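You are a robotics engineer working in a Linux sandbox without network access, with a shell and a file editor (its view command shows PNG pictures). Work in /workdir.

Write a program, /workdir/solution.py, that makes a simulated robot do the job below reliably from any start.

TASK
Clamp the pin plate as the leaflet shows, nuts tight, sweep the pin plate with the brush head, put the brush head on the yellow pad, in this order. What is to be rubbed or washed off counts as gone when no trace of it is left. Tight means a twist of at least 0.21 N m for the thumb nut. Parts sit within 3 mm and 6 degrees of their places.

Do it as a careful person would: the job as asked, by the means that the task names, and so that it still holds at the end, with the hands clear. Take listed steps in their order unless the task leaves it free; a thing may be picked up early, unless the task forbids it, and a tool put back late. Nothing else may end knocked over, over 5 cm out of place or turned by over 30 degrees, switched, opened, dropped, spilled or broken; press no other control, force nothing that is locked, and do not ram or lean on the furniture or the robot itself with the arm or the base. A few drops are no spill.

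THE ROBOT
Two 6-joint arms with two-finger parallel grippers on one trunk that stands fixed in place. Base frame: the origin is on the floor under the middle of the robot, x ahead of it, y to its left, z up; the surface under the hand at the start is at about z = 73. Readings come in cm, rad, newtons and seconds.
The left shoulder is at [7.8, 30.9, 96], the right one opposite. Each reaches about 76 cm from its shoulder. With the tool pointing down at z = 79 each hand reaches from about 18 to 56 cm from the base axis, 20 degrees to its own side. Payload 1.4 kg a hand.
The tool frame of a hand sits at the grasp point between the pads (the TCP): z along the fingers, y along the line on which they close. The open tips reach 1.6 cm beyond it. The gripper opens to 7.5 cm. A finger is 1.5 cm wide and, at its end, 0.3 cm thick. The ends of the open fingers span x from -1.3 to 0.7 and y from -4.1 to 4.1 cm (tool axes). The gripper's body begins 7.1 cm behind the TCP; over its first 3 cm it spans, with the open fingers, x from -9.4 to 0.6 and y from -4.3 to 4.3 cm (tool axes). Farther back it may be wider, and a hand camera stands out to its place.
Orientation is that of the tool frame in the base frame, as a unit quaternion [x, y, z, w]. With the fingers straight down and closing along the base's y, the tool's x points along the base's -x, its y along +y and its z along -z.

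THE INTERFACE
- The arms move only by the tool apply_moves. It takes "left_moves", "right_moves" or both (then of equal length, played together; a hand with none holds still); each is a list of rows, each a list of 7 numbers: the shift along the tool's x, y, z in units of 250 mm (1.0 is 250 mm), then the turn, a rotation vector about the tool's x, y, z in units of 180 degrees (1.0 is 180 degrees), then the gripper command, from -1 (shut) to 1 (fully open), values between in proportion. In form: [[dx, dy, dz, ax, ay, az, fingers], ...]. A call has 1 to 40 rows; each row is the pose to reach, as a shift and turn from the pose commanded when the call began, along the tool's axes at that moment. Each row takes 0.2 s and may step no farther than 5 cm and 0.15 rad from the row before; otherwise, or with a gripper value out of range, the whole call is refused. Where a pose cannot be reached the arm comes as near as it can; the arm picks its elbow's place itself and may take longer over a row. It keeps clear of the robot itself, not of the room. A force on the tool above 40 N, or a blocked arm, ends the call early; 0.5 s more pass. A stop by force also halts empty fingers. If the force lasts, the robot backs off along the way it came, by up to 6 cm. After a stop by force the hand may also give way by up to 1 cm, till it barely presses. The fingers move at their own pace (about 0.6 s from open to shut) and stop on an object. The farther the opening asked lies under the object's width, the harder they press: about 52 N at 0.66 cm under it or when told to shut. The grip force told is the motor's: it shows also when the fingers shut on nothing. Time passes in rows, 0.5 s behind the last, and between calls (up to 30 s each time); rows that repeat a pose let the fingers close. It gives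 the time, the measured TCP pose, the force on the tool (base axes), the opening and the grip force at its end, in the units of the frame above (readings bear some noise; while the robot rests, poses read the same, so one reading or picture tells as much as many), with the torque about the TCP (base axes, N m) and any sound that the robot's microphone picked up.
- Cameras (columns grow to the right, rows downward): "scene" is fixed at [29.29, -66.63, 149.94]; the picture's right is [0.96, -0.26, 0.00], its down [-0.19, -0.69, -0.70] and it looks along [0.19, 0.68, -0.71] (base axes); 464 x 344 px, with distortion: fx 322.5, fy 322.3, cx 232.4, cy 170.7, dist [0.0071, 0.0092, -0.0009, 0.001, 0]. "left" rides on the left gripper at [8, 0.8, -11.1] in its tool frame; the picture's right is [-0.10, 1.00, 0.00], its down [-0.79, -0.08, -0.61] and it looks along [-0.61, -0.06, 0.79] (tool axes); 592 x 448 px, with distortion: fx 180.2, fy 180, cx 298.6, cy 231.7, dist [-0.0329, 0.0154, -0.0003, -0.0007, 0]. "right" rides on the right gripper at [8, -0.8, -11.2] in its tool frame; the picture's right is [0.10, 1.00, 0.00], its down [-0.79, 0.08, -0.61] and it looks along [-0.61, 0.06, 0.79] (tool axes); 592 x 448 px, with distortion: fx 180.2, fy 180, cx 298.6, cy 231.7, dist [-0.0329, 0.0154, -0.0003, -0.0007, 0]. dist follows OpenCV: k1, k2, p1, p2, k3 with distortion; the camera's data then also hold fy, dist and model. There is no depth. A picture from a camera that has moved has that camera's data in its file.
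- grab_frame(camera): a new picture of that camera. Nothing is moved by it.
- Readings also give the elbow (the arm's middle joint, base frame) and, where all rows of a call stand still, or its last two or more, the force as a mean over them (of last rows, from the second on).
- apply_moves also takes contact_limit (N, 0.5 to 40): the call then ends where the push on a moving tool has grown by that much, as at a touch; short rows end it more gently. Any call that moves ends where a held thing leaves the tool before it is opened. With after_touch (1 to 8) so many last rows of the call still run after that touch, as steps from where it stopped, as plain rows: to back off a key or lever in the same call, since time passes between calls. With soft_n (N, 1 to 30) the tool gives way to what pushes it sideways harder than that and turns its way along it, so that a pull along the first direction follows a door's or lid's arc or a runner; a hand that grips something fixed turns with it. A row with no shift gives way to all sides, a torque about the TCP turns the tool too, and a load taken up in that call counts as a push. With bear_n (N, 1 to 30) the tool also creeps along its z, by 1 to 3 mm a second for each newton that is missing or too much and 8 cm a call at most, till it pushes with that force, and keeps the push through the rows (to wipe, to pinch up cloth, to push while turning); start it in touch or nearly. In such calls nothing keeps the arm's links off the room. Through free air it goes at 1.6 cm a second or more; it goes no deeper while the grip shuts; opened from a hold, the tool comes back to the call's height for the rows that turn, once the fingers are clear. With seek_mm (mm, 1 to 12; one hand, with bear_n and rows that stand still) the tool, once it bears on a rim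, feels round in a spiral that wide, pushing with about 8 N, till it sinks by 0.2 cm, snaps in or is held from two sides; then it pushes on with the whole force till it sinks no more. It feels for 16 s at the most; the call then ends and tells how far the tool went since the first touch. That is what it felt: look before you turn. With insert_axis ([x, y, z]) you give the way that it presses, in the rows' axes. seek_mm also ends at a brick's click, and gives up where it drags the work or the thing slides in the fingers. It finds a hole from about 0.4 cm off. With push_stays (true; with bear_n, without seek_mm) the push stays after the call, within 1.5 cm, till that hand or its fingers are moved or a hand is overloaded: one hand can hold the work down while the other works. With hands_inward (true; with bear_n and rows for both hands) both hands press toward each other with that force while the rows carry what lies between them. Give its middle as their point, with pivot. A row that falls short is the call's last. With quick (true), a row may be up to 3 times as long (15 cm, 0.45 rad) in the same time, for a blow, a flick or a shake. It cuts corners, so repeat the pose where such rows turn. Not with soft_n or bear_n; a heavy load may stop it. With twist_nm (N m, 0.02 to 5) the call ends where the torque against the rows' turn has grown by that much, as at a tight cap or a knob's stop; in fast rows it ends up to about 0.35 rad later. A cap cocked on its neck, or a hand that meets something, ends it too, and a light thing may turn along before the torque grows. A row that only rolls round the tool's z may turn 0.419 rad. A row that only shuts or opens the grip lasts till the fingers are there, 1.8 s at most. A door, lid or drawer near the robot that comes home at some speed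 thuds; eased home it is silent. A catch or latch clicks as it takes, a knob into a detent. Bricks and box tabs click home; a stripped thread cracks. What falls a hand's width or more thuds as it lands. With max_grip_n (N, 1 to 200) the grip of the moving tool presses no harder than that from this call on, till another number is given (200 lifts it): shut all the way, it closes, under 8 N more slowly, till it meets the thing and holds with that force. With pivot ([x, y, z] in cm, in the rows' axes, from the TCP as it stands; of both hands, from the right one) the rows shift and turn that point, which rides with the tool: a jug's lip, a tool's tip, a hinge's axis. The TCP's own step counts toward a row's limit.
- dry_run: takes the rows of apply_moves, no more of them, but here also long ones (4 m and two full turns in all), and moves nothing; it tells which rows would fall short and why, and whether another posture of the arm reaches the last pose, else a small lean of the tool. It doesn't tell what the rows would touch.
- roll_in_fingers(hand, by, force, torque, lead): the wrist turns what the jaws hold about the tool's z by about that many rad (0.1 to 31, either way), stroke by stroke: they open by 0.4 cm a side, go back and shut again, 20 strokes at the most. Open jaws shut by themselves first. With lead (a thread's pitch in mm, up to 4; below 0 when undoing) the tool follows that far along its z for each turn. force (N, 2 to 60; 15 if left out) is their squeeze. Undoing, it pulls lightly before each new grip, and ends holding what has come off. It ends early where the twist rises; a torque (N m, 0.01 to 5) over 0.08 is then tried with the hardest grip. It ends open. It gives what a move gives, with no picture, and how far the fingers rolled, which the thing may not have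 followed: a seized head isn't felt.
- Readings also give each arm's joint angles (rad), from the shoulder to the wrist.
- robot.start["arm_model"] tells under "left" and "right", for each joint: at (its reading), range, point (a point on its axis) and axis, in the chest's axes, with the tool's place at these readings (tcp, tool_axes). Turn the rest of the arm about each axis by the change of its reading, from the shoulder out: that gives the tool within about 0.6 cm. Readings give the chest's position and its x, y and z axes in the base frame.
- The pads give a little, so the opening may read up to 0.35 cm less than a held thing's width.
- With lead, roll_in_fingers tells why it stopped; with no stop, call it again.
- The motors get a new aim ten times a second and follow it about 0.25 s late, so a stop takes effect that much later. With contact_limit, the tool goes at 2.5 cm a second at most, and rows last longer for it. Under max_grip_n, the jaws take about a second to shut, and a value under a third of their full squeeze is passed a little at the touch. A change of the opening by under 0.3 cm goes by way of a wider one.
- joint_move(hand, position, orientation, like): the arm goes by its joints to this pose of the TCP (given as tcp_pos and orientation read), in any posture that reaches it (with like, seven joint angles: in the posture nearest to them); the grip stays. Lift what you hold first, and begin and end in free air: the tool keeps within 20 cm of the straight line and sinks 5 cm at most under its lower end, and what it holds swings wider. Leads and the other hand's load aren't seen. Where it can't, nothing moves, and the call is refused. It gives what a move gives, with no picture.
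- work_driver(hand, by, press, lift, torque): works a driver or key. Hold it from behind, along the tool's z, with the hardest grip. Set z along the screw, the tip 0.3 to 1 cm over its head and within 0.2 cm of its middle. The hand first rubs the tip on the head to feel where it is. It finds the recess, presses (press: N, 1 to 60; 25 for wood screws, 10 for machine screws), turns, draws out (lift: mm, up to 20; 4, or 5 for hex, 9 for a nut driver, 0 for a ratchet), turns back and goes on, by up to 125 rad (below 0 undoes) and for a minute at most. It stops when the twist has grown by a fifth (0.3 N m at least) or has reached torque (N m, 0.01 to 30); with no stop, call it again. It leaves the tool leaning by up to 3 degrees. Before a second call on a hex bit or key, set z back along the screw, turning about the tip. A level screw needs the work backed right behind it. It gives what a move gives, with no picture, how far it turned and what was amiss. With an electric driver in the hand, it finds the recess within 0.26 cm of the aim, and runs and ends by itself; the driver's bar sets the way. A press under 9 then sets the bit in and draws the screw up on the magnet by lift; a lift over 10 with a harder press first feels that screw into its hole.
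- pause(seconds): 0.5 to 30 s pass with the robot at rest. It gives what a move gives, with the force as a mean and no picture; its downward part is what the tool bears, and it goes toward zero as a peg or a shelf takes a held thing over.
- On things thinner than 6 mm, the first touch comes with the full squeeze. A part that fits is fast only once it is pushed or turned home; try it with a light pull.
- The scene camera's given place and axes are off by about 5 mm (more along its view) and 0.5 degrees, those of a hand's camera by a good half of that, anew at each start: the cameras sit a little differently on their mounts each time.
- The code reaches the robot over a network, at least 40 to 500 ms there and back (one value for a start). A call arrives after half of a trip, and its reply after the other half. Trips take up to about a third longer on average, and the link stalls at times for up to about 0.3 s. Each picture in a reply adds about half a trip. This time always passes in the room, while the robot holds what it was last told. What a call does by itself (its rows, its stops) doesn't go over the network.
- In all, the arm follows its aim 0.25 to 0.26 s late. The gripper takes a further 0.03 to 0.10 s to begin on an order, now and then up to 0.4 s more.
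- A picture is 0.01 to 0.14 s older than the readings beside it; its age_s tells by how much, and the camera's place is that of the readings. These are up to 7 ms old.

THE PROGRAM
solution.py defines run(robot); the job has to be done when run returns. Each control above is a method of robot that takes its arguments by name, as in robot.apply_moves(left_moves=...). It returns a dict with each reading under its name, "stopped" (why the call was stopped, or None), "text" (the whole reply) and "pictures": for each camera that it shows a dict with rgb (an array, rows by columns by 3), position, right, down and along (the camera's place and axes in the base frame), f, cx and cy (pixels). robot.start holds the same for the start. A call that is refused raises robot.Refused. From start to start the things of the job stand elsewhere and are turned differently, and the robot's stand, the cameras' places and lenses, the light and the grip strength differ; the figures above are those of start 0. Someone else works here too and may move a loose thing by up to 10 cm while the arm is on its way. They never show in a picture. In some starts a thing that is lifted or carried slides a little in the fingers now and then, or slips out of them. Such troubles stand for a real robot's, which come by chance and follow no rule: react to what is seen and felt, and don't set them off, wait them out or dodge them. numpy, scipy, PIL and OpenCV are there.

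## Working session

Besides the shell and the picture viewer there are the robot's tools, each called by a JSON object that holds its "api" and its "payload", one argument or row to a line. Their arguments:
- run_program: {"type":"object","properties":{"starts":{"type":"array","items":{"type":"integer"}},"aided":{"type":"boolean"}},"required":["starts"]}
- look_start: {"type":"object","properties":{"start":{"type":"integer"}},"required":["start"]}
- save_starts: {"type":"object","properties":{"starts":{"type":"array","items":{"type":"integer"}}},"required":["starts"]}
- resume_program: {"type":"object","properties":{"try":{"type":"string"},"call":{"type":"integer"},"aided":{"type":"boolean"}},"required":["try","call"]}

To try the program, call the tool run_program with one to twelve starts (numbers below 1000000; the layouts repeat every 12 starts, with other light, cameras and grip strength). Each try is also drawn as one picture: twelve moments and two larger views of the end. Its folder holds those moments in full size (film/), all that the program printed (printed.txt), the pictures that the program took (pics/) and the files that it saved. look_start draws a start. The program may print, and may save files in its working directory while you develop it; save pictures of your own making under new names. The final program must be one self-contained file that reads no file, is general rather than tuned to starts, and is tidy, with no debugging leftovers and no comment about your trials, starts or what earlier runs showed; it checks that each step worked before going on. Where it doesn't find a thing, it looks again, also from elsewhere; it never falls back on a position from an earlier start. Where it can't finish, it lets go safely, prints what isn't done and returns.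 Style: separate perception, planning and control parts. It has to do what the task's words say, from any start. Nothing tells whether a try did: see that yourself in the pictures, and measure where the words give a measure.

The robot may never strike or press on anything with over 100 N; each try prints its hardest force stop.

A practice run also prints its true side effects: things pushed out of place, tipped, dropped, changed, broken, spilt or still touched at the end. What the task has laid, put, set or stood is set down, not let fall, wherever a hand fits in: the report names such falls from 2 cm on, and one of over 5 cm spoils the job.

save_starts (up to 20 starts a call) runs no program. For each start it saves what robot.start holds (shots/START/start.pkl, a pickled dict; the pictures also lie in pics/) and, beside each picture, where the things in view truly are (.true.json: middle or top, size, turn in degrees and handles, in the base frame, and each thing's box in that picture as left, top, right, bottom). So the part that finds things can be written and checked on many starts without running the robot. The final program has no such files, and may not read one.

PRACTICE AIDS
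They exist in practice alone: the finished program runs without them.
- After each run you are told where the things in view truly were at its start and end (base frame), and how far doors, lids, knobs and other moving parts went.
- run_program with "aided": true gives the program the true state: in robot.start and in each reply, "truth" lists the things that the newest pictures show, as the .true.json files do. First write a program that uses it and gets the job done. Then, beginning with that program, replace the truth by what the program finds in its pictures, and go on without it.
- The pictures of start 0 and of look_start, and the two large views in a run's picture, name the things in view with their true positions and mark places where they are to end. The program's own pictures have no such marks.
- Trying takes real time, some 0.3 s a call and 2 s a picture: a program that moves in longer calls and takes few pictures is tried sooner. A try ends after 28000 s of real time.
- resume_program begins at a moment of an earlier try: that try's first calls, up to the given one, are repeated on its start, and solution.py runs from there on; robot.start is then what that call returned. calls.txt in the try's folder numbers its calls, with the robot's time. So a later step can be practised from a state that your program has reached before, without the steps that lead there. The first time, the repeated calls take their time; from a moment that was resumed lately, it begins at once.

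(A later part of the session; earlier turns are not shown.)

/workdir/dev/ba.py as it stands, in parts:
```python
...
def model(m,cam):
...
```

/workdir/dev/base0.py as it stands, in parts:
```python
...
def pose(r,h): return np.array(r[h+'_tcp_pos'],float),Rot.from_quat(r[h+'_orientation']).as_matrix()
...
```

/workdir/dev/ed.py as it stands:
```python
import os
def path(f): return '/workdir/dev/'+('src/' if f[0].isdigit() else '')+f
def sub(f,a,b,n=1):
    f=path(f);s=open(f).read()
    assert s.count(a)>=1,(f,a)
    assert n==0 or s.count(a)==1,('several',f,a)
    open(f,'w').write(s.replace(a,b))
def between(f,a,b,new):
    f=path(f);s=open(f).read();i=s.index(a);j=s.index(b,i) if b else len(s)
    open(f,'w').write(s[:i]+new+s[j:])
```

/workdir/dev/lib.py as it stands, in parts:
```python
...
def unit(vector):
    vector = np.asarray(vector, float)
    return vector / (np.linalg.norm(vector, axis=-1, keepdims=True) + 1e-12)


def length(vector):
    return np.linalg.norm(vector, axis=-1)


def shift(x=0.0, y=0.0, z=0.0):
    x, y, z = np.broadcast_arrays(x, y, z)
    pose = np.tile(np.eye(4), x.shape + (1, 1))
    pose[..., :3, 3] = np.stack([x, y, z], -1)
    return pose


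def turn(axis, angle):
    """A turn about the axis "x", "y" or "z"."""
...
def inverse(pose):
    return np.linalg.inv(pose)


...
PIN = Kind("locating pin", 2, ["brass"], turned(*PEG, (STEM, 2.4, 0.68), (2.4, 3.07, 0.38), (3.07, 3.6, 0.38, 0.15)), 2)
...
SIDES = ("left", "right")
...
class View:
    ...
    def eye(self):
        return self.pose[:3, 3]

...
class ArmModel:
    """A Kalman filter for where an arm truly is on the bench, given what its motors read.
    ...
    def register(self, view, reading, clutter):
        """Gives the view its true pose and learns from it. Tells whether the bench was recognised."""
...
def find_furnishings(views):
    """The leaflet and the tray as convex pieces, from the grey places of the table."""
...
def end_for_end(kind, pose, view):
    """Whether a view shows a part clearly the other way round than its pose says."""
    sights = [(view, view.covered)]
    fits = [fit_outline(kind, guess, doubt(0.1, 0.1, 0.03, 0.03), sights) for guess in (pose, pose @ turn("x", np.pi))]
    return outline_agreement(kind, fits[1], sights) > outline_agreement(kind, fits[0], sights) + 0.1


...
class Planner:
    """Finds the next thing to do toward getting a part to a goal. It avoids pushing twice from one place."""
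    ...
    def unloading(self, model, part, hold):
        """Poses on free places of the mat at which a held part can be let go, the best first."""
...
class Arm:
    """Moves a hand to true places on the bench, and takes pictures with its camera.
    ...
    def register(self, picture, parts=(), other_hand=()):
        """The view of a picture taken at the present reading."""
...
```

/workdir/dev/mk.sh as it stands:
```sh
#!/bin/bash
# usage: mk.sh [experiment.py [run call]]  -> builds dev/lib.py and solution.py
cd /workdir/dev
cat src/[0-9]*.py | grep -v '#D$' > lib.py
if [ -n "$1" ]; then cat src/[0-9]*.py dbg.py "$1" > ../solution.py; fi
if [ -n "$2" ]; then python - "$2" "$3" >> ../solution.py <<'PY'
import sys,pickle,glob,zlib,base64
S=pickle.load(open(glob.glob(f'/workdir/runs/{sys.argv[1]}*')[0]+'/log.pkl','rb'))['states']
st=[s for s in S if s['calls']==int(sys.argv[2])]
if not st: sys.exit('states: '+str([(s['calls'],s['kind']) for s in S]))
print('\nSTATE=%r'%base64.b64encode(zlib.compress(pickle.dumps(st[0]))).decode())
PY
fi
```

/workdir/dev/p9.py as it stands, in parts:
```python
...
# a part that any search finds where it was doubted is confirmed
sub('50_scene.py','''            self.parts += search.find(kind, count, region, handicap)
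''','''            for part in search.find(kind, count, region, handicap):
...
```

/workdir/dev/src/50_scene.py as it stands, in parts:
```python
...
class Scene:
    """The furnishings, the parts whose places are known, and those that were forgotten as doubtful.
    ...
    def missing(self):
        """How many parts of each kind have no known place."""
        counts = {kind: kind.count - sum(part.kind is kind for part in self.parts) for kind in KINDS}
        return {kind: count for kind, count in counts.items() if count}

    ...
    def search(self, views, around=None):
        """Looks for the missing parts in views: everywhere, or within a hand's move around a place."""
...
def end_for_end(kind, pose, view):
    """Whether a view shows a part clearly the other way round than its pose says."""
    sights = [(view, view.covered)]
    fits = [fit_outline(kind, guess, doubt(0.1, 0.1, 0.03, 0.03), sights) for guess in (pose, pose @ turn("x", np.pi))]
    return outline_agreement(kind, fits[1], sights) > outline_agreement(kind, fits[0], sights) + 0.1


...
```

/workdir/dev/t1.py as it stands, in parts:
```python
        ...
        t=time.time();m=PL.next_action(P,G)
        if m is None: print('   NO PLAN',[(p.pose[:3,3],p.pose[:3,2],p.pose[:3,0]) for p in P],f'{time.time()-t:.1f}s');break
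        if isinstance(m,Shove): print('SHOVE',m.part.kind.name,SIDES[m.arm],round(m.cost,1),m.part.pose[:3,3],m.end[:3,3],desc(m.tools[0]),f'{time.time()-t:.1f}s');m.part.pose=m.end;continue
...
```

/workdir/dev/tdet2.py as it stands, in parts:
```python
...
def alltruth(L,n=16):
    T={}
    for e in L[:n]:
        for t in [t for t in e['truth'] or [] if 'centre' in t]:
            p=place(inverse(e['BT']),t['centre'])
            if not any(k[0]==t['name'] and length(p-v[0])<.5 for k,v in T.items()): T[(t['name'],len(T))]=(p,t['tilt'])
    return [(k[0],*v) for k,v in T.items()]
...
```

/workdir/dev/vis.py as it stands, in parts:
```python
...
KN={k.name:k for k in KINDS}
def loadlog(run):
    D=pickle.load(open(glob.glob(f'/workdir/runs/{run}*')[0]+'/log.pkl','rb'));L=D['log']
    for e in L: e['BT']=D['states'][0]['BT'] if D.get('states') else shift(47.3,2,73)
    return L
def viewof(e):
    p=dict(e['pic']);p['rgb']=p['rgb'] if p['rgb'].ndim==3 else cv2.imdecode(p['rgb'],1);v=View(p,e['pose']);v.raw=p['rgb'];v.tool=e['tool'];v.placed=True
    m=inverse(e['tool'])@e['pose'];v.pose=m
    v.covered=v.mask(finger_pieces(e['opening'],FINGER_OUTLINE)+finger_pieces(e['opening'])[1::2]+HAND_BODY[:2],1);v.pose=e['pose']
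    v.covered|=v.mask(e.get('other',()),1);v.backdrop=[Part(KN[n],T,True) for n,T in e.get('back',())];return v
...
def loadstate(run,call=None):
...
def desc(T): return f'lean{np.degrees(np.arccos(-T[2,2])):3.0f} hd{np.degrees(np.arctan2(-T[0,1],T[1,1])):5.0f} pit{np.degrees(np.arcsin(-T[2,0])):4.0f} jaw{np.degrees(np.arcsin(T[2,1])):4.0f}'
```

```bash
cd /workdir/dev; python - <<'E'
from ed import *
sub('50_scene.py','''    """Whether a view shows a part clearly the other way round than its pose says."""
''','''    """Whether a view from the side shows a part clearly the other way round than its pose says."""
    if abs(unit(view.eye - pose[:3, 3]) @ pose[:3, 2]) > 0.45:
        return False
''')
E
./mk.sh e0.py; cat > texp.py <<'E'
"""survey under changed exposure"""
from vis import *
from tdet2 import alltruth
import sys,time
rng=np.random.default_rng(0)
def expose(rgb,k):
    x=rgb/255.;lin=np.where(x<.04045,x/12.92,((x+.055)/1.055)**2.4)*k**2.4
    y=np.where(lin<.0031308,lin*12.92,1.055*lin**(1/2.4)-.055)*255
    return np.clip(np.rint(y+rng.normal(size=y.shape)*(1.2 if k<1 else 0)),0,255).astype(np.uint8)
for r in sys.argv[2:]:
  L=loadlog(r)[:16];TT=[x for x in alltruth(L) if x[0] in KN]
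  for k in map(float,sys.argv[1].split(',')):
    t=time.time();A={}
    for s in SIDES:
        a=A[s]=Arm.__new__(Arm);a.side=s;a.model=ArmModel(s,L[0]['BT']@shift(.5,-.5,0));a.held=None
    V=[];err=[]
    for e in L:
        a=A[e['side']];a.reading=e['reading'];a.opening=e['opening'];p=dict(e['pic']);p['rgb']=expose(cv2.imdecode(p['rgb'],1),k)
        v=a.register(p);err.append(length((v.pose-e['pose'])[:3,3]))
        if v.placed: V.append(v)
    sc=Scene();sc.furnishings=find_furnishings(V);sc.search(V)
    print(r,k,'placed',len(V),'cal',[a.model.calibrations for a in A.values()],'pose diff',np.percentile(err,[50,100]),len(sc.parts),f'{time.time()-t:.0f}s',{k.name:n for k,n in sc.missing().items()},flush=True)
    for p in sc.parts:
        d,tl=min([(length(q-p.pose[:3,3]),tl) for n,q,tl in TT if n==p.kind.name],default=(99,0));tilt=np.degrees(np.arccos(p.pose[2,2].clip(-1,1)))
        dt=abs(tilt-tl);dt=min(dt,abs(180-tilt-tl)) if p.kind.reversible else dt
        if d>.3 or dt>5: print('    ',p.kind.name,p.pose[:3,3].round(1),f'tilt {tilt:.0f}',f'err {d:.2f} true tilt {tl}' if d<5 else 'NO TRUTH')
E
export OMP_NUM_THREADS=1; (timeout 560 python texp.py 1,0.5,1.4,1.8 031_start73 > a.txt 2>&1 & timeout 560 python texp.py 1,0.5,1.4,1.8 031_start74 > b.txt 2>&1; wait); cat a.txt b.txt
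```

```text
031_start73 1.0 placed 16 cal [5, 5] pose diff [0.01 0.02] 18 31s {}
     brush head [18.7 -0.6  3.3] tilt 65 NO TRUTH
031_start73 0.5 placed 16 cal [5, 5] pose diff [0.02 0.04] 18 30s {}
     brush head [18.7 -0.6  3.3] tilt 65 NO TRUTH
031_start73 1.4 placed 16 cal [5, 5] pose diff [0.01 0.04] 18 31s {}
     brush head [19.2  0.7  1.9] tilt 97 NO TRUTH
031_start73 1.8 placed 16 cal [5, 5] pose diff [0.03 0.07] 17 30s {'locating pin': 1}
     brush head [19.2 -0.1  2.5] tilt 83 NO TRUTH
031_start74 1.0 placed 16 cal [5, 5] pose diff [0.01 0.01] 18 23s {}
     brush head [20.1  7.6  1.9] tilt 91 NO TRUTH
031_start74 0.5 placed 16 cal [5, 5] pose diff [0.02 0.05] 18 24s {}
     brush head [20.2  7.7  1.8] tilt 90 NO TRUTH
031_start74 1.4 placed 16 cal [5, 5] pose diff [0.01 0.04] 18 24s {}
     brush head [20.3  8.1  1.8] tilt 90 NO TRUTH
031_start74 1.8 placed 16 cal [5, 5] pose diff [0.03 0.1 ] 18 24s {}
     brush head [20.3  8.1  1.8] tilt 90 NO TRUTH
```

```bash
cd /workdir/dev; export OMP_NUM_THREADS=1; cat > t.py <<'E'
from vis import *
import time
L=loadlog('032_start97')
for k,call in ((51,156),(77,308)):
    sc,ms,steps=loadstate('032_start97',call);e=L[k];kind=KN[e['held']];m=ms[SIDES.index(e['side'])]
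    part=[p for p in sc.parts if p.kind is kind and not p.fitted][0]
    for flip in (np.eye(4),turn('x',np.pi)):
        hold=e['hold']@flip;part.pose=e['tool']@hold;t=time.time()
        P=Planner(sc,ms).unloading(m,part,hold);print(kind.name,len(P),[(p[:3,3].round(1),p[:3,2].round(1),desc(p@inverse(hold))) for p in P[:1]],f'{time.time()-t:.1f}s')
L=loadlog('032_start101');sc,ms,steps=loadstate('032_start101',143);e=L[38];part=[p for p in sc.parts if p.kind is PIN and not p.fitted][0]
for flip in (np.eye(4),turn('x',np.pi)):
    hold=e['hold']@flip;part.pose=e['tool']@hold;print(end_for_end(PIN,part.pose,viewof(e)))
    P=Planner(sc,ms).unloading(ms[0],part,hold);print(len(P),[(p[:3,3].round(1),p[:3,2].round(1),desc(p@inverse(hold))) for p in P[:1]])
E
(python tdet2.py 031_start69 031_start70 031_start71 031_start75 031_start85 031_start86 > a.txt 2>&1 & python t.py; python tdet2.py 029_start64 029_start65 029_start66 029_start67 029_start68 > b.txt 2>&1; wait); cat a.txt b.txt
```

```text
stop pin 25 [(array([-15. ,   7.5,   1.7]), array([-0.2, -1. ,  0. ]), 'lean 30 hd -104 pit -30 jaw  -0')] 0.4s
stop pin 28 [(array([-15. ,   7.5,   1.7]), array([ 0.2,  1. , -0. ]), 'lean 30 hd -104 pit -30 jaw  -0')] 0.4s
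heel post 52 [(array([-13.5,  10.5,   3.3]), array([0., 0., 1.]), 'lean 40 hd   44 pit  40 jaw  -0')] 0.5s
heel post 52 [(array([-13.5,  10.5,   3.3]), array([-0., -0., -1.]), 'lean 40 hd   44 pit  40 jaw  -0')] 0.5s
False
51 [(array([-15. , -10.5,   2.6]), array([ 0., -0.,  1.]), 'lean 54 hd  -60 pit  54 jaw   0')]
True
51 [(array([-15. ,  16.5,   1.5]), array([0., 1., 0.]), 'lean 35 hd  -90 pit -35 jaw   0')]
031_start69 18 27s {}
     brush head [ 6.8 27.5  5.3] tilt 1 NO TRUTH
     thumb nut [ 11.1 -41.    1.6] tilt 0 NO TRUTH
031_start70 18 30s {}
031_start71 18 30s {}
     brush head [19.2 19.   4.5] tilt 0 NO TRUTH
031_start75 18 29s {}
031_start85 18 35s {}
     brush head [19.4  0.6  1.8] tilt 90 NO TRUTH
031_start86 18 31s {}
     brush head [20.2  7.6  1.8] tilt 90 NO TRUTH
     thumb nut [  3.4 -40.1   1.6] tilt 0 NO TRUTH
029_start64 18 27s {}
     brush head [ 8.8 33.8  5.3] tilt 0 NO TRUTH
     thumb nut [ 13.1 -14.3   1.6] tilt 0 NO TRUTH
029_start65 18 31s {}
     brush head [-8.3 48.   1.8] tilt 90 NO TRUTH
     thumb nut [ -9.9 -38.2   1.6] tilt 0 NO TRUTH
029_start66 18 36s {}
     brush head [12.2 19.6  5.3] tilt 0 NO TRUTH
029_start67 18 31s {}
     brush head [16.1 15.7  4.9] tilt 8 NO TRUTH
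     strap clamp [ 14.1 -13.2   0.9] tilt 30 err 0.31 true tilt 36
     thumb nut [ -9.9 -38.2   1.6] tilt 0 NO TRUTH
     rest button [ 2.4 35.   2. ] tilt 0 err 0.09 true tilt 8
029_start68 18 29s {}
     brush head [ 5.9 20.4  5.3] tilt 0 NO TRUTH
     thumb nut [  7.8 -40.5   1.6] tilt 0 NO TRUTH
```

```bash
cd /workdir/runs; for r in 031_start85 031_start73 032_start97; do echo "-- $r"; grep -E "brush|inspect|dust|SETBACK|!tight|!not" $r/notes.txt | grep -v "   brush" | tail -24 | cut -c1-200; done
```

```text
-- 031_start85
 718 p125 refit brush head merit 0.52 mm [0.9 1.3 0. ] deg [-0.   0.   5.6] at [19.5  0.6  1.8] tilt 90
 722 p126 !sought ['brush head'] [19.4  0.4  1.8] {}
 722 p126 found brush head 0.82 False at [17.8 -0.6  4.5] tilt 0
 722 p126 == t=1544 real=2808 brush head left 3.3 [17.8 -0.6  4.5] lean 50 hd  -60 pit  50 jaw   0 -> [ 0.   0.  11.2] lean 50 hd   -0 pit  50 jaw   0 
 726 p127 refit brush head merit 0.57 mm [-0.4  0.4 -0. ] deg [-0.   0.  -1.3] at [17.7 -0.5  4.5] tilt 0
 737 p130 !sought ['brush head'] [17.8 -0.6  4.5] {}
 737 p130 found brush head 1.10 False at [18.8 -0.7  3.3] tilt 64
 737 p130 SETBACK something has moved
 737 p130 == t=1572 real=2857 brush head left 22.8 [18.8 -0.7  3.3] lean 38 hd  -87 pit  26 jaw  26 -> [-12.   36.    2.6] lean 30 hd  -30 pit  30 jaw   0 STOP
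 741 p131 refit brush head merit 0.96 mm [0.1 3.  0.2] deg [-2.6 -0.5 -0.8] at [18.8 -0.4  3.3] tilt 64
 748 p132 refit brush head merit 0.94 mm [-1.2  0.6  1.2] deg [3.5 1.8 1.1] at [18.7 -0.3  3.5] tilt 66
 760 p134 refit brush head merit 1.02 mm [ 0.3 -1.5  0.1] deg [-0.2  0.   0.3] at [-12.   35.8   2.6] tilt 90
 760 p134 == t=1620 real=2940 brush head left 6.5 [-12.   35.8   2.6] lean 35 hd   60 pit -35 jaw  -0 -> [ 0.   0.  11.2] lean 55 hd  -90 pit  55 jaw   0 
 764 p135 refit brush head merit 1.34 mm [ 0.   0.1 -0. ] deg [ 0.1 -0.   0.5] at [-12.   35.9   2.6] tilt 90
 770 p136 refit brush head merit 1.31 mm [-0.2  0.1  0. ] deg [-0.1  0.  -0.1] at [-12.   35.9   2.6] tilt 90
 775 p137 !inspect 0.98 0.39
 793 p140 !inspect 0.93 0.21
 793 p140 !dust 0.21 change 0.39
 811 p143 !inspect 0.94 0.20
 811 p143 !dust 0.20 change 0.03
 829 p146 !inspect 0.89 0.21
 829 p146 !dust 0.21 change 0.02
 829 p146 == t=1760 real=3424 brush head left 7.0 [ 5.7  5.9 19.1] lean 55 hd  -90 pit  55 jaw   0 -> [ 9.  34.5  5.3] lean 55 hd   -0 pit  55 jaw   0 
 838 p148 sits brush head rating 0.58 agreement 0.48 mm [ 1.8 -0.3 -0.1] deg [ 0.5 -0.   1.1] at [ 9.  34.5  5.3] tilt 0
-- 031_start73
 329 p73  SETBACK the buffer sleeve lies otherwise than it seemed
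 631 p124 !not tight [-0.08 -0.06 -0.04 -0.03  0.04 -0.01 -0.02 -0.02 -0.02  0.    0.  ] idle 0.05
 661 p126 !tight [0.15 0.16 0.17 0.13 0.18 0.16 0.18 0.23 0.24 0.31 0.25 0.22 0.13 0.22 0.32 0.32] idle 0.05
 730 p134 !not tight [ 0.01  0.01 -0.02 -0.01 -0.02  0.01 -0.02 -0.04 -0.04  0.   -0.08] idle 0.04
 754 p136 !not tight [-0.03  0.    0.03  0.01  0.02  0.01  0.    0.    0.03 -0.03  0.02] idle 0.04
 778 p138 !not tight [0.01 0.   0.03 0.03 0.04 0.01 0.03 0.03 0.04 0.01 0.07] idle 0.04
 804 p140 !tight [0.12 0.18 0.21 0.16 0.28 0.19 0.19 0.09 0.19 0.25 0.33 0.32] idle 0.04
 819 p141 !tight [0.23 0.24 0.08 0.21 0.28 0.34 0.42] idle 0.05
 821 p141 == t=1484 real=2931 brush head left 21.5 [18.7 -0.6  3.3] lean 37 hd  -87 pit  25 jaw  26 -> [-13.5  31.5   2.6] lean 25 hd   -0 pit  25 jaw   0 STOP
 825 p142 refit brush head merit 0.97 mm [ 1.1 -0.4  0.4] deg [ 1.2 -0.3  1.3] at [18.8 -0.7  3.3] tilt 64
 831 p143 refit brush head merit 0.88 mm [-1.2  1.8  0.2] deg [2.  1.4 1.5] at [18.7 -0.5  3.4] tilt 65
 843 p145 refit brush head merit 1.18 mm [1.  0.5 0. ] deg [-0.1 -0.1 -0.6] at [-13.4  31.5   2.6] tilt 90
 843 p145 == t=1521 real=3006 brush head left 6.4 [-13.4  31.5   2.6] lean 35 hd   89 pit -35 jaw  -0 -> [ 0.   0.  11.2] lean 55 hd  -90 pit  55 jaw   0 
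 847 p146 refit brush head merit 1.32 mm [-0.8 -0.3 -0. ] deg [0.  0.1 0.5] at [-13.5  31.5   2.6] tilt 90
 851 p147 refit brush head merit 1.34 mm [-0.1 -0.   0.1] deg [-0.1  0.   0. ] at [-13.5  31.5   2.6] tilt 90
 856 p148 !inspect 1.00 0.37
 874 p151 !inspect 0.96 0.21
 874 p151 !dust 0.21 change 0.34
 892 p154 !inspect 0.96 0.22
 892 p154 !dust 0.22 change 0.05
 910 p157 !inspect 0.95 0.20
 910 p157 !dust 0.20 change 0.03
 910 p157 == t=1639 real=3492 brush head left 7.0 [ 3.1  3.1 19.3] lean 55 hd  -90 pit  55 jaw   0 -> [ 9.  34.5  5.3] lean 55 hd   -0 pit  55 jaw   0 
 922 p159 sits brush head rating 0.55 agreement 0.37 mm [0.6 0.3 0.1] deg [-0.5  0.3  0.1] at [ 9.  34.5  5.3] tilt 0
-- 032_start97
 660 p125 SETBACK the right hand was stopped on its way
 672 p128 SETBACK the thumb nut slipped out of the fingers
 831 p152 !tight [0.1  0.14 0.19 0.06 0.06 0.16 0.18 0.24 0.26 0.33 0.37] idle 0.05
 900 p160 !not tight [-0.03 -0.06 -0.02  0.02 -0.03  0.01 -0.02 -0.02  0.01 -0.    0.03] idle 0.04
 924 p162 !not tight [-0.03 -0.02  0.01  0.01 -0.02 -0.02 -0.02 -0.    0.03  0.02 -0.02] idle 0.04
 948 p164 !not tight [-0.   -0.   -0.02  0.06 -0.02  0.03  0.01 -0.02  0.06  0.06  0.01] idle 0.04
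 974 p166 !tight [0.06 0.18 0.16 0.14 0.18 0.22 0.15 0.16 0.2  0.28 0.26 0.36 0.3 ] idle 0.04
 985 p167 !tight [0.32 0.34 0.4 ] idle 0.05
 987 p167 == t=1874 real=3798 brush head left 21.5 [18.7 -0.5  3.4] lean 36 hd  -86 pit  21 jaw  28 -> [-13.5  31.5   2.6] lean 25 hd   -0 pit  25 jaw   0 STOP
 991 p168 refit brush head merit 0.97 mm [ 1.3 -1.3 -1.1] deg [-4.4  0.6 -2.5] at [18.8 -0.6  3.3] tilt 63
 998 p169 refit brush head merit 0.81 mm [-0.3  0.2 -0.7] deg [0.2 0.3 0.6] at [18.8 -0.6  3.3] tilt 63
1010 p171 refit brush head merit 1.18 mm [-0.8 -1.3 -0. ] deg [-0.  -0.  -1.4] at [-13.6  31.4   2.6] tilt 90
1010 p171 == t=1922 real=3873 brush head left 6.4 [-13.6  31.4   2.6] lean 35 hd   89 pit -35 jaw  -0 -> [ 0.   0.  11.2] lean 55 hd  -90 pit  55 jaw   0 
1014 p172 refit brush head merit 1.31 mm [-0.7 -0.1  0.1] deg [0.  0.  0.9] at [-13.7  31.4   2.6] tilt 90
1019 p173 refit brush head merit 1.31 mm [-0.1 -0.3  0.2] deg [-0.2 -0.  -0.2] at [-13.7  31.3   2.6] tilt 90
1024 p174 !inspect 1.00 0.34
1042 p177 !inspect 0.90 0.21
1042 p177 !dust 0.21 change 0.31
1060 p180 !inspect 0.91 0.22
1060 p180 !dust 0.22 change 0.04
1078 p183 !inspect 0.95 0.21
1078 p183 !dust 0.21 change 0.02
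1078 p183 == t=2056 real=4268 brush head left 7.0 [ 3.   3.1 19.3] lean 55 hd  -90 pit  55 jaw   0 -> [ 9.  34.5  5.3] lean 55 hd   -0 pit  55 jaw   0 
1089 p185 sits brush head rating 0.54 agreement 0.51 mm [ 1.6 -0.7 -0.1] deg [ 0.3 -0.3  0.6] at [ 9.  34.5  5.3] tilt 0
```

View /workdir/runs/032_start97/film.png

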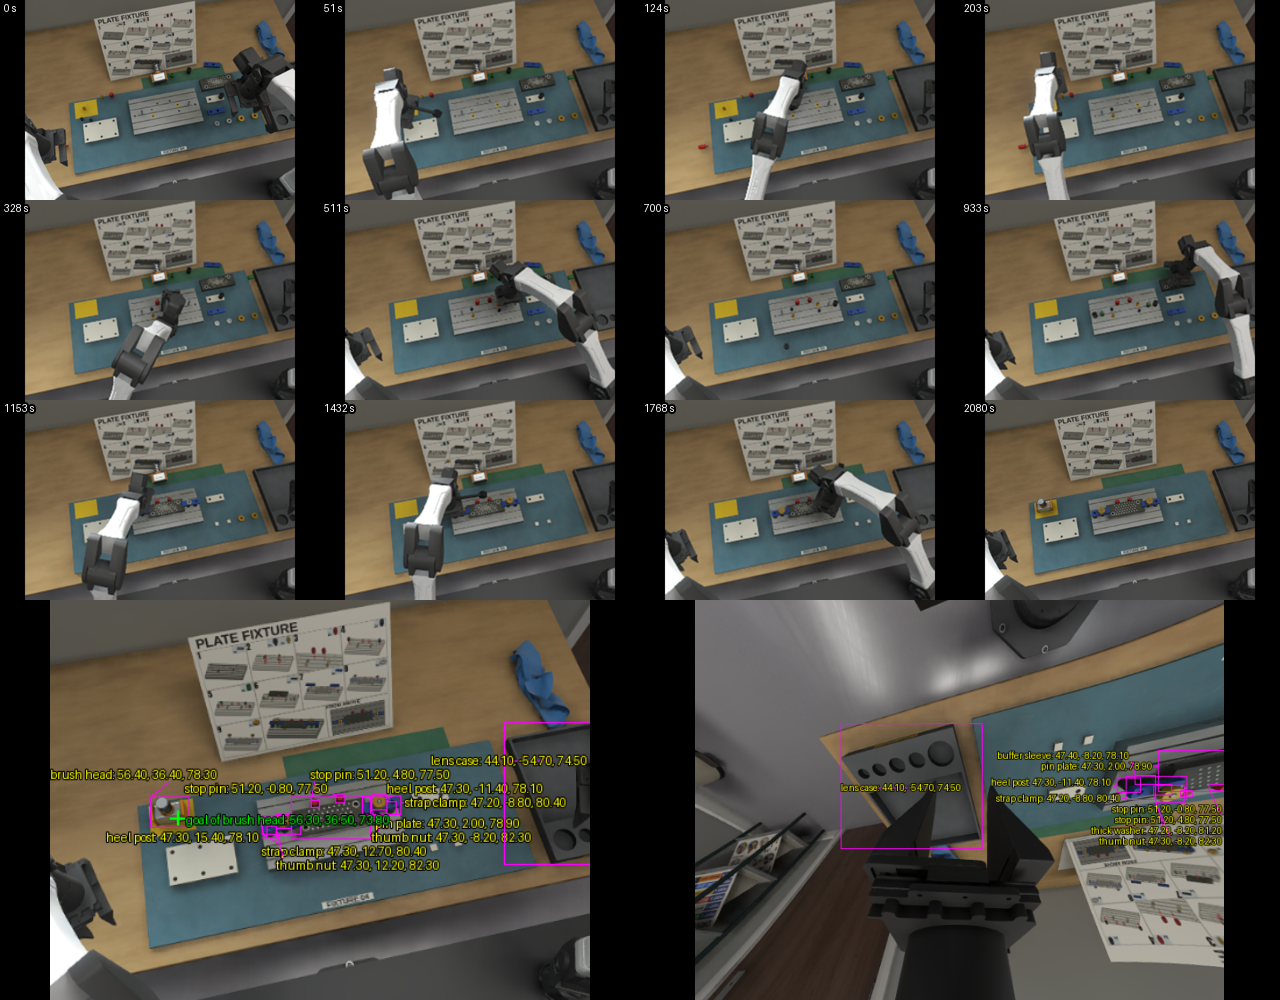

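```bash
cd /workdir/dev; cat mk.sh; wc -l src/*; wc -l lib.py; awk 'length>120' lib.py | wc -l
```

```text
#!/bin/bash
# usage: mk.sh [experiment.py [run call]]  -> builds dev/lib.py and solution.py
cd /workdir/dev
cat src/[0-9]*.py | grep -v '#D$' > lib.py
if [ -n "$1" ]; then cat src/[0-9]*.py dbg.py "$1" > ../solution.py; fi
if [ -n "$2" ]; then python - "$2" "$3" >> ../solution.py <<'PY'
import sys,pickle,glob,zlib,base64
S=pickle.load(open(glob.glob(f'/workdir/runs/{sys.argv[1]}*')[0]+'/log.pkl','rb'))['states']
st=[s for s in S if s['calls']==int(sys.argv[2])]
if not st: sys.exit('states: '+str([(s['calls'],s['kind']) for s in S]))
print('\nSTATE=%r'%base64.b64encode(zlib.compress(pickle.dumps(st[0]))).decode())
PY
fi
    13 src/00_head.py
   108 src/10_geometry.py
    96 src/20_bench.py
    29 src/25_hand.py
    85 src/27_parts.py
    53 src/28_relief.py
    63 src/30_kinematics.py
   355 src/40_view.py
    77 src/42_outline.py
   113 src/44_colour.py
   254 src/46_detect.py
   192 src/50_scene.py
   199 src/55_grips.py
   378 src/60_plan.py
    71 src/62_watch.py
   228 src/70_arm.py
   519 src/80_job.py
  2833 total
2794 lib.py
53
```

```bash
cd /workdir/dev; cat src/00_head* src/10_geometry* src/20_bench* src/25_hand*
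```

```text
"""Clamps the pin plate as the leaflet shows, sweeps it, and puts the brush head on the pad."""

import copy
import functools
import itertools
import time
from dataclasses import dataclass, field

import cv2
import numpy as np
from scipy.spatial import ConvexHull
from scipy.spatial.transform import Rotation

# --------------------------------------------------------------------------------------
# Geometry. Lengths are in cm, angles in rad, poses are 4 x 4 matrices (or stacks of them).
# --------------------------------------------------------------------------------------

UP = np.array([0.0, 0.0, 1.0])


def first(entry):
    return entry[0]


def unit(vector):
    vector = np.asarray(vector, float)
    return vector / (np.linalg.norm(vector, axis=-1, keepdims=True) + 1e-12)


def length(vector):
    return np.linalg.norm(vector, axis=-1)


def shift(x=0.0, y=0.0, z=0.0):
    x, y, z = np.broadcast_arrays(x, y, z)
    pose = np.tile(np.eye(4), x.shape + (1, 1))
    pose[..., :3, 3] = np.stack([x, y, z], -1)
    return pose


def turn(axis, angle):
    """A turn about the axis "x", "y" or "z"."""
    angle = np.asarray(angle, float)
    i, j = {"x": (1, 2), "y": (2, 0), "z": (0, 1)}[axis]
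    pose = np.tile(np.eye(4), angle.shape + (1, 1))
    pose[..., i, i] = pose[..., j, j] = np.cos(angle)
    pose[..., j, i] = np.sin(angle)
    pose[..., i, j] = -np.sin(angle)
    return pose


def make_pose(position, rotation):
    pose = np.eye(4)
    pose[:3, :3], pose[:3, 3] = rotation, position
    return pose


def rotation_of(vector):
    return cv2.Rodrigues(np.array(vector, float))[0]


def vector_of(rotation):
    return Rotation.from_matrix(rotation[..., :3, :3]).as_rotvec()


def vector_between(start, end):
    """The rotation vector that turns one direction into another."""
    axis = np.cross(unit(start), unit(end))
    return unit(axis) * np.arctan2(length(axis), unit(start) @ unit(end))


def inverse(pose):
    return np.linalg.inv(pose)


def place(pose, points):
    """Points of the pose's own frame, in the outer frame."""
    return np.asarray(points, float) @ np.swapaxes(pose[..., :3, :3], -1, -2) + (
        pose[..., None, :3, 3] if np.ndim(points) > 1 else pose[..., :3, 3])


def nudged(pose, step):
    """The pose shifted by step[:3] and turned about its own origin by step[3:], in outer axes."""
    return make_pose(pose[:3, 3] + step[:3], rotation_of(step[3:]) @ pose[:3, :3])


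def step_between(start, end):
    return np.r_[end[:3, 3] - start[:3, 3], vector_of(end[:3, :3] @ start[:3, :3].T)]


def close_to(pose, other, distance, angle):
    step = step_between(pose, other)
    return length(step[:3]) < distance and length(step[3:]) < angle


def straight_path(start, end, stride, swing):
    """Poses after start up to end, at most stride (cm) and swing (rad) apart."""
    step = step_between(start, end)
    count = int(np.ceil(max(length(step[:3]) / stride, length(step[3:]) / swing, 1e-9)))
    return [nudged(start, step * (k + 1) / count) for k in range(count)]


def tool_turn(heading, lean):
    """The tool with level jaws, its fingers leaning from straight down toward the heading."""
    return turn("z", heading) @ turn("y", np.pi - np.asarray(lean, float))


def wrapped(angle):
    return (angle + np.pi) % (2 * np.pi) - np.pi


def ring(radius, z, count=24):
    angle = np.arange(count) * 2 * np.pi / count
    return np.c_[radius * np.cos(angle), radius * np.sin(angle), np.full(count, float(z))]


def corners(*ranges):
    """Every combination of one value from each range."""
    return np.array(list(itertools.product(*ranges)), float)


# --------------------------------------------------------------------------------------
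# What the workplace looks like. The bench frame has its origin on the table under the
# middle of the fixture base, x away from the robot and y along the base.
# --------------------------------------------------------------------------------------

COLOURS = {
    "mat": (62, 98, 108), "wood": (160, 128, 88), "steel": (140, 143, 142), "shade": (70, 78, 78),
    "white": (200, 202, 190), "pad": (200, 170, 30), "sheet": (48, 100, 68), "hole": (50, 50, 50),
    "ring": (190, 160, 70), "floor": (100, 98, 105), "tray": (70, 70, 72),
}
TABLE_HEIGHT = 73.0
MAT_TOP, BASE_TOP, RACK_TOP = 0.8, 3.8, 2.1
BUTTON_HOLES = [(1.5, 5.8), (-1.5, -5.8)]
PIN_HOLES = [(-1.5, 5.8), (1.5, -5.8)]
STOP_HOLES = [(3.9, 2.8), (3.9, -2.8)]
HEEL_HOLES = [(0.0, 13.4), (0.0, -13.4)]
STUDS = [(0.0, 10.2), (0.0, -10.2)]
STUD_RADIUS, STUD_TOP = 0.4, 10.2
LEAFLET_WIDTH, TRAY_TOP = 42.0, 3.0
WASHER_STANDS, STAND_RADIUS, STAND_TOP = [(-9.9, -21.0), (-9.9, -26.5)], 0.65, 1.6


@dataclass
class Patch:
    """A level rectangle (half: its two half sizes) or disc (half: its radius) of one colour."""
    colour: str
    around: str
    centre: tuple
    half: object
    top: float
    block: bool = False

    def covers(self, xy):
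        offset = np.asarray(xy)[..., :2] - self.centre
        return length(offset) < self.half if np.isscalar(self.half) else (np.abs(offset) < self.half).all(-1)

    def rim(self):
        """Points on the rim and its outward normals there."""
        if np.isscalar(self.half):
            outward = ring(1.0, 0.0, 12)
            return (*self.centre, self.top) + self.half * outward, outward
        points, normals = [], []
        for axis, sign in itertools.product((0, 1), (-1, 1)):
            count = int(np.clip(2 * self.half[1 - axis] / 0.9, 0, 60))
            side = np.zeros((count, 3))
            side[:, axis] = sign * self.half[axis]
            side[:, 1 - axis] = np.linspace(-1, 1, count + 2)[1:-1] * self.half[1 - axis]
            points.append(side + (*self.centre, self.top))
            normals.append(np.tile(sign * np.eye(3)[axis], (count, 1)))
        return np.vstack(points), np.vstack(normals)


TABLE = Patch("wood", "floor", (17.6, 0.0), (40.0, 70.0), 0.0)
SHEET = Patch("sheet", "wood", (9.45, -12.5), (10.0, 19.95), 0.0)
MAT = Patch("mat", "wood", (-2.53, 0.0), (15.97, 42.02), MAT_TOP - 0.1)
PAD = Patch("pad", "mat", (9.0, 34.5), (3.85, 5.1), MAT_TOP)
BASE = Patch("steel", "mat", (0.0, 0.0), (8.0, 15.2), BASE_TOP, True)
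RACKS = [Patch("white", "mat", (-2.5, 29.0), (4.3, 7.3), RACK_TOP, True),
         Patch("white", "mat", (1.7, -23.5), (1.6, 4.1), RACK_TOP, True)]
RACK_HOLES = [(-2.5 + x, 29.0 + y) for x in (-3, 3) for y in (-6, 0, 6)]
POST_RACK_HOLES = [(1.7, -21.0), (1.7, -26.0)]
PATCHES = [
    TABLE, SHEET, MAT, PAD, Patch("white", "mat", (-17.3, 0.0), (0.75, 5.55), MAT_TOP), BASE, *RACKS,
    *[Patch("hole", "steel", (x, 0.0), (0.2, 14.5), BASE_TOP) for x in (-6, -3, 3, 6)],
    *[Patch("ring", "steel", xy, 0.93, BASE_TOP) for xy in PIN_HOLES],
    *[Patch("hole", "steel", xy, 0.34, BASE_TOP) for xy in BUTTON_HOLES + STOP_HOLES],
    *[Patch("hole", "steel", xy, 0.45, BASE_TOP) for xy in HEEL_HOLES],
    *[Patch("hole", "white", xy, 0.38, RACK_TOP) for xy in RACK_HOLES],
    *[Patch("hole", "white", xy, 0.46, RACK_TOP) for xy in POST_RACK_HOLES],
]
BLOCKS = [patch for patch in PATCHES if patch.block]


def patch_at(xy):
    """Index of the uppermost patch at each place."""
    index = np.zeros(np.shape(xy)[:-1], int)
    for k, patch in enumerate(PATCHES):
        index[patch.covers(xy)] = k
    return index


def bench_edges():
    """Edge points, outward normals, the colours inside and outside, and which edges top a wall."""
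    rows = []
    for k, patch in enumerate(PATCHES):
        points, normals = patch.rim()
        keep = (patch_at(points - 0.1 * normals) == k) & ((patch is not TABLE) | (normals[:, 0] < 0))
        beyond = patch_at(points + 0.1 * normals)
        for point, normal, other in zip(points[keep], normals[keep], beyond[keep]):
            around = PATCHES[other].colour if PATCHES[other] is SHEET else patch.around
            rows.append((point, normal, COLOURS[patch.colour], COLOURS[around], patch.block))
    return [np.array(column) for column in zip(*rows)]


BENCH_EDGES = bench_edges()

# The hand, as convex pieces in the tool frame. A finger is given by its cross sections,
# each as z, the range in x, and the range in y counted from its pad.
FULL_OPENING = 7.5
FINGERTIP = 1.6
CAMERA_MOUNT = {
    "left": make_pose((8.0, 0.8, -11.11), rotation_of(np.radians((-28.45, -31.40, 91.77)))),
    "right": make_pose((8.0, -0.8, -11.11), rotation_of(np.radians((-30.53, -27.76, 81.10)))),
}
FINGER_OUTLINE = [(1.57, (-0.59, 0.59), (0, 0.29)), (-0.41, (-2.17, 0.35), (0, 0.76)),
                  (-5.13, (-6.97, 0.75), (0.43, 2.24))]
FINGER_SOLID = [(FINGERTIP, (-0.65, 0.7), (0, 0.32)), (-0.4, (-2.2, 0.7), (0, 0.75)),
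                (-7.1, (-9.2, 0.8), (0, 2.8))]
HAND_BODY = [corners((-9.4, 0.8), (-5.0, 5.0), (-10.1, -7.1)),
             corners((-7.5, -1.3), (-3.1, 3.1), (-21.0, -10.1)),
             corners((-1.3, 9.0), (-1.6, 1.6), (-14.0, -11.6)),
             place(shift(8.0, 0.0, -11.1) @ turn("y", -0.66), corners((-2.2, 2.2), (-3.1, 3.1), (-2.8, 0.2))),
             corners((-9.8, -5.5), (-5.0, 5.0), (-7.1, -5.1))]
HAND_CORNERS = np.array([(8.0, 0.0, -11.1), (-4.4, 0.0, -16.6), *corners((-9.4, 0), (-4, 4), [-8])])


def finger_pieces(opening, sections=FINGER_SOLID):
    levels = [corners(xs, np.add(ys, opening / 2), [z]) for z, xs, ys in sections]
    return [np.vstack(pair) * (1, sign, 1) for sign in (-1, 1) for pair in zip(levels, levels[1:])]


def hand_pieces(opening):
    return finger_pieces(opening) + HAND_BODY
```

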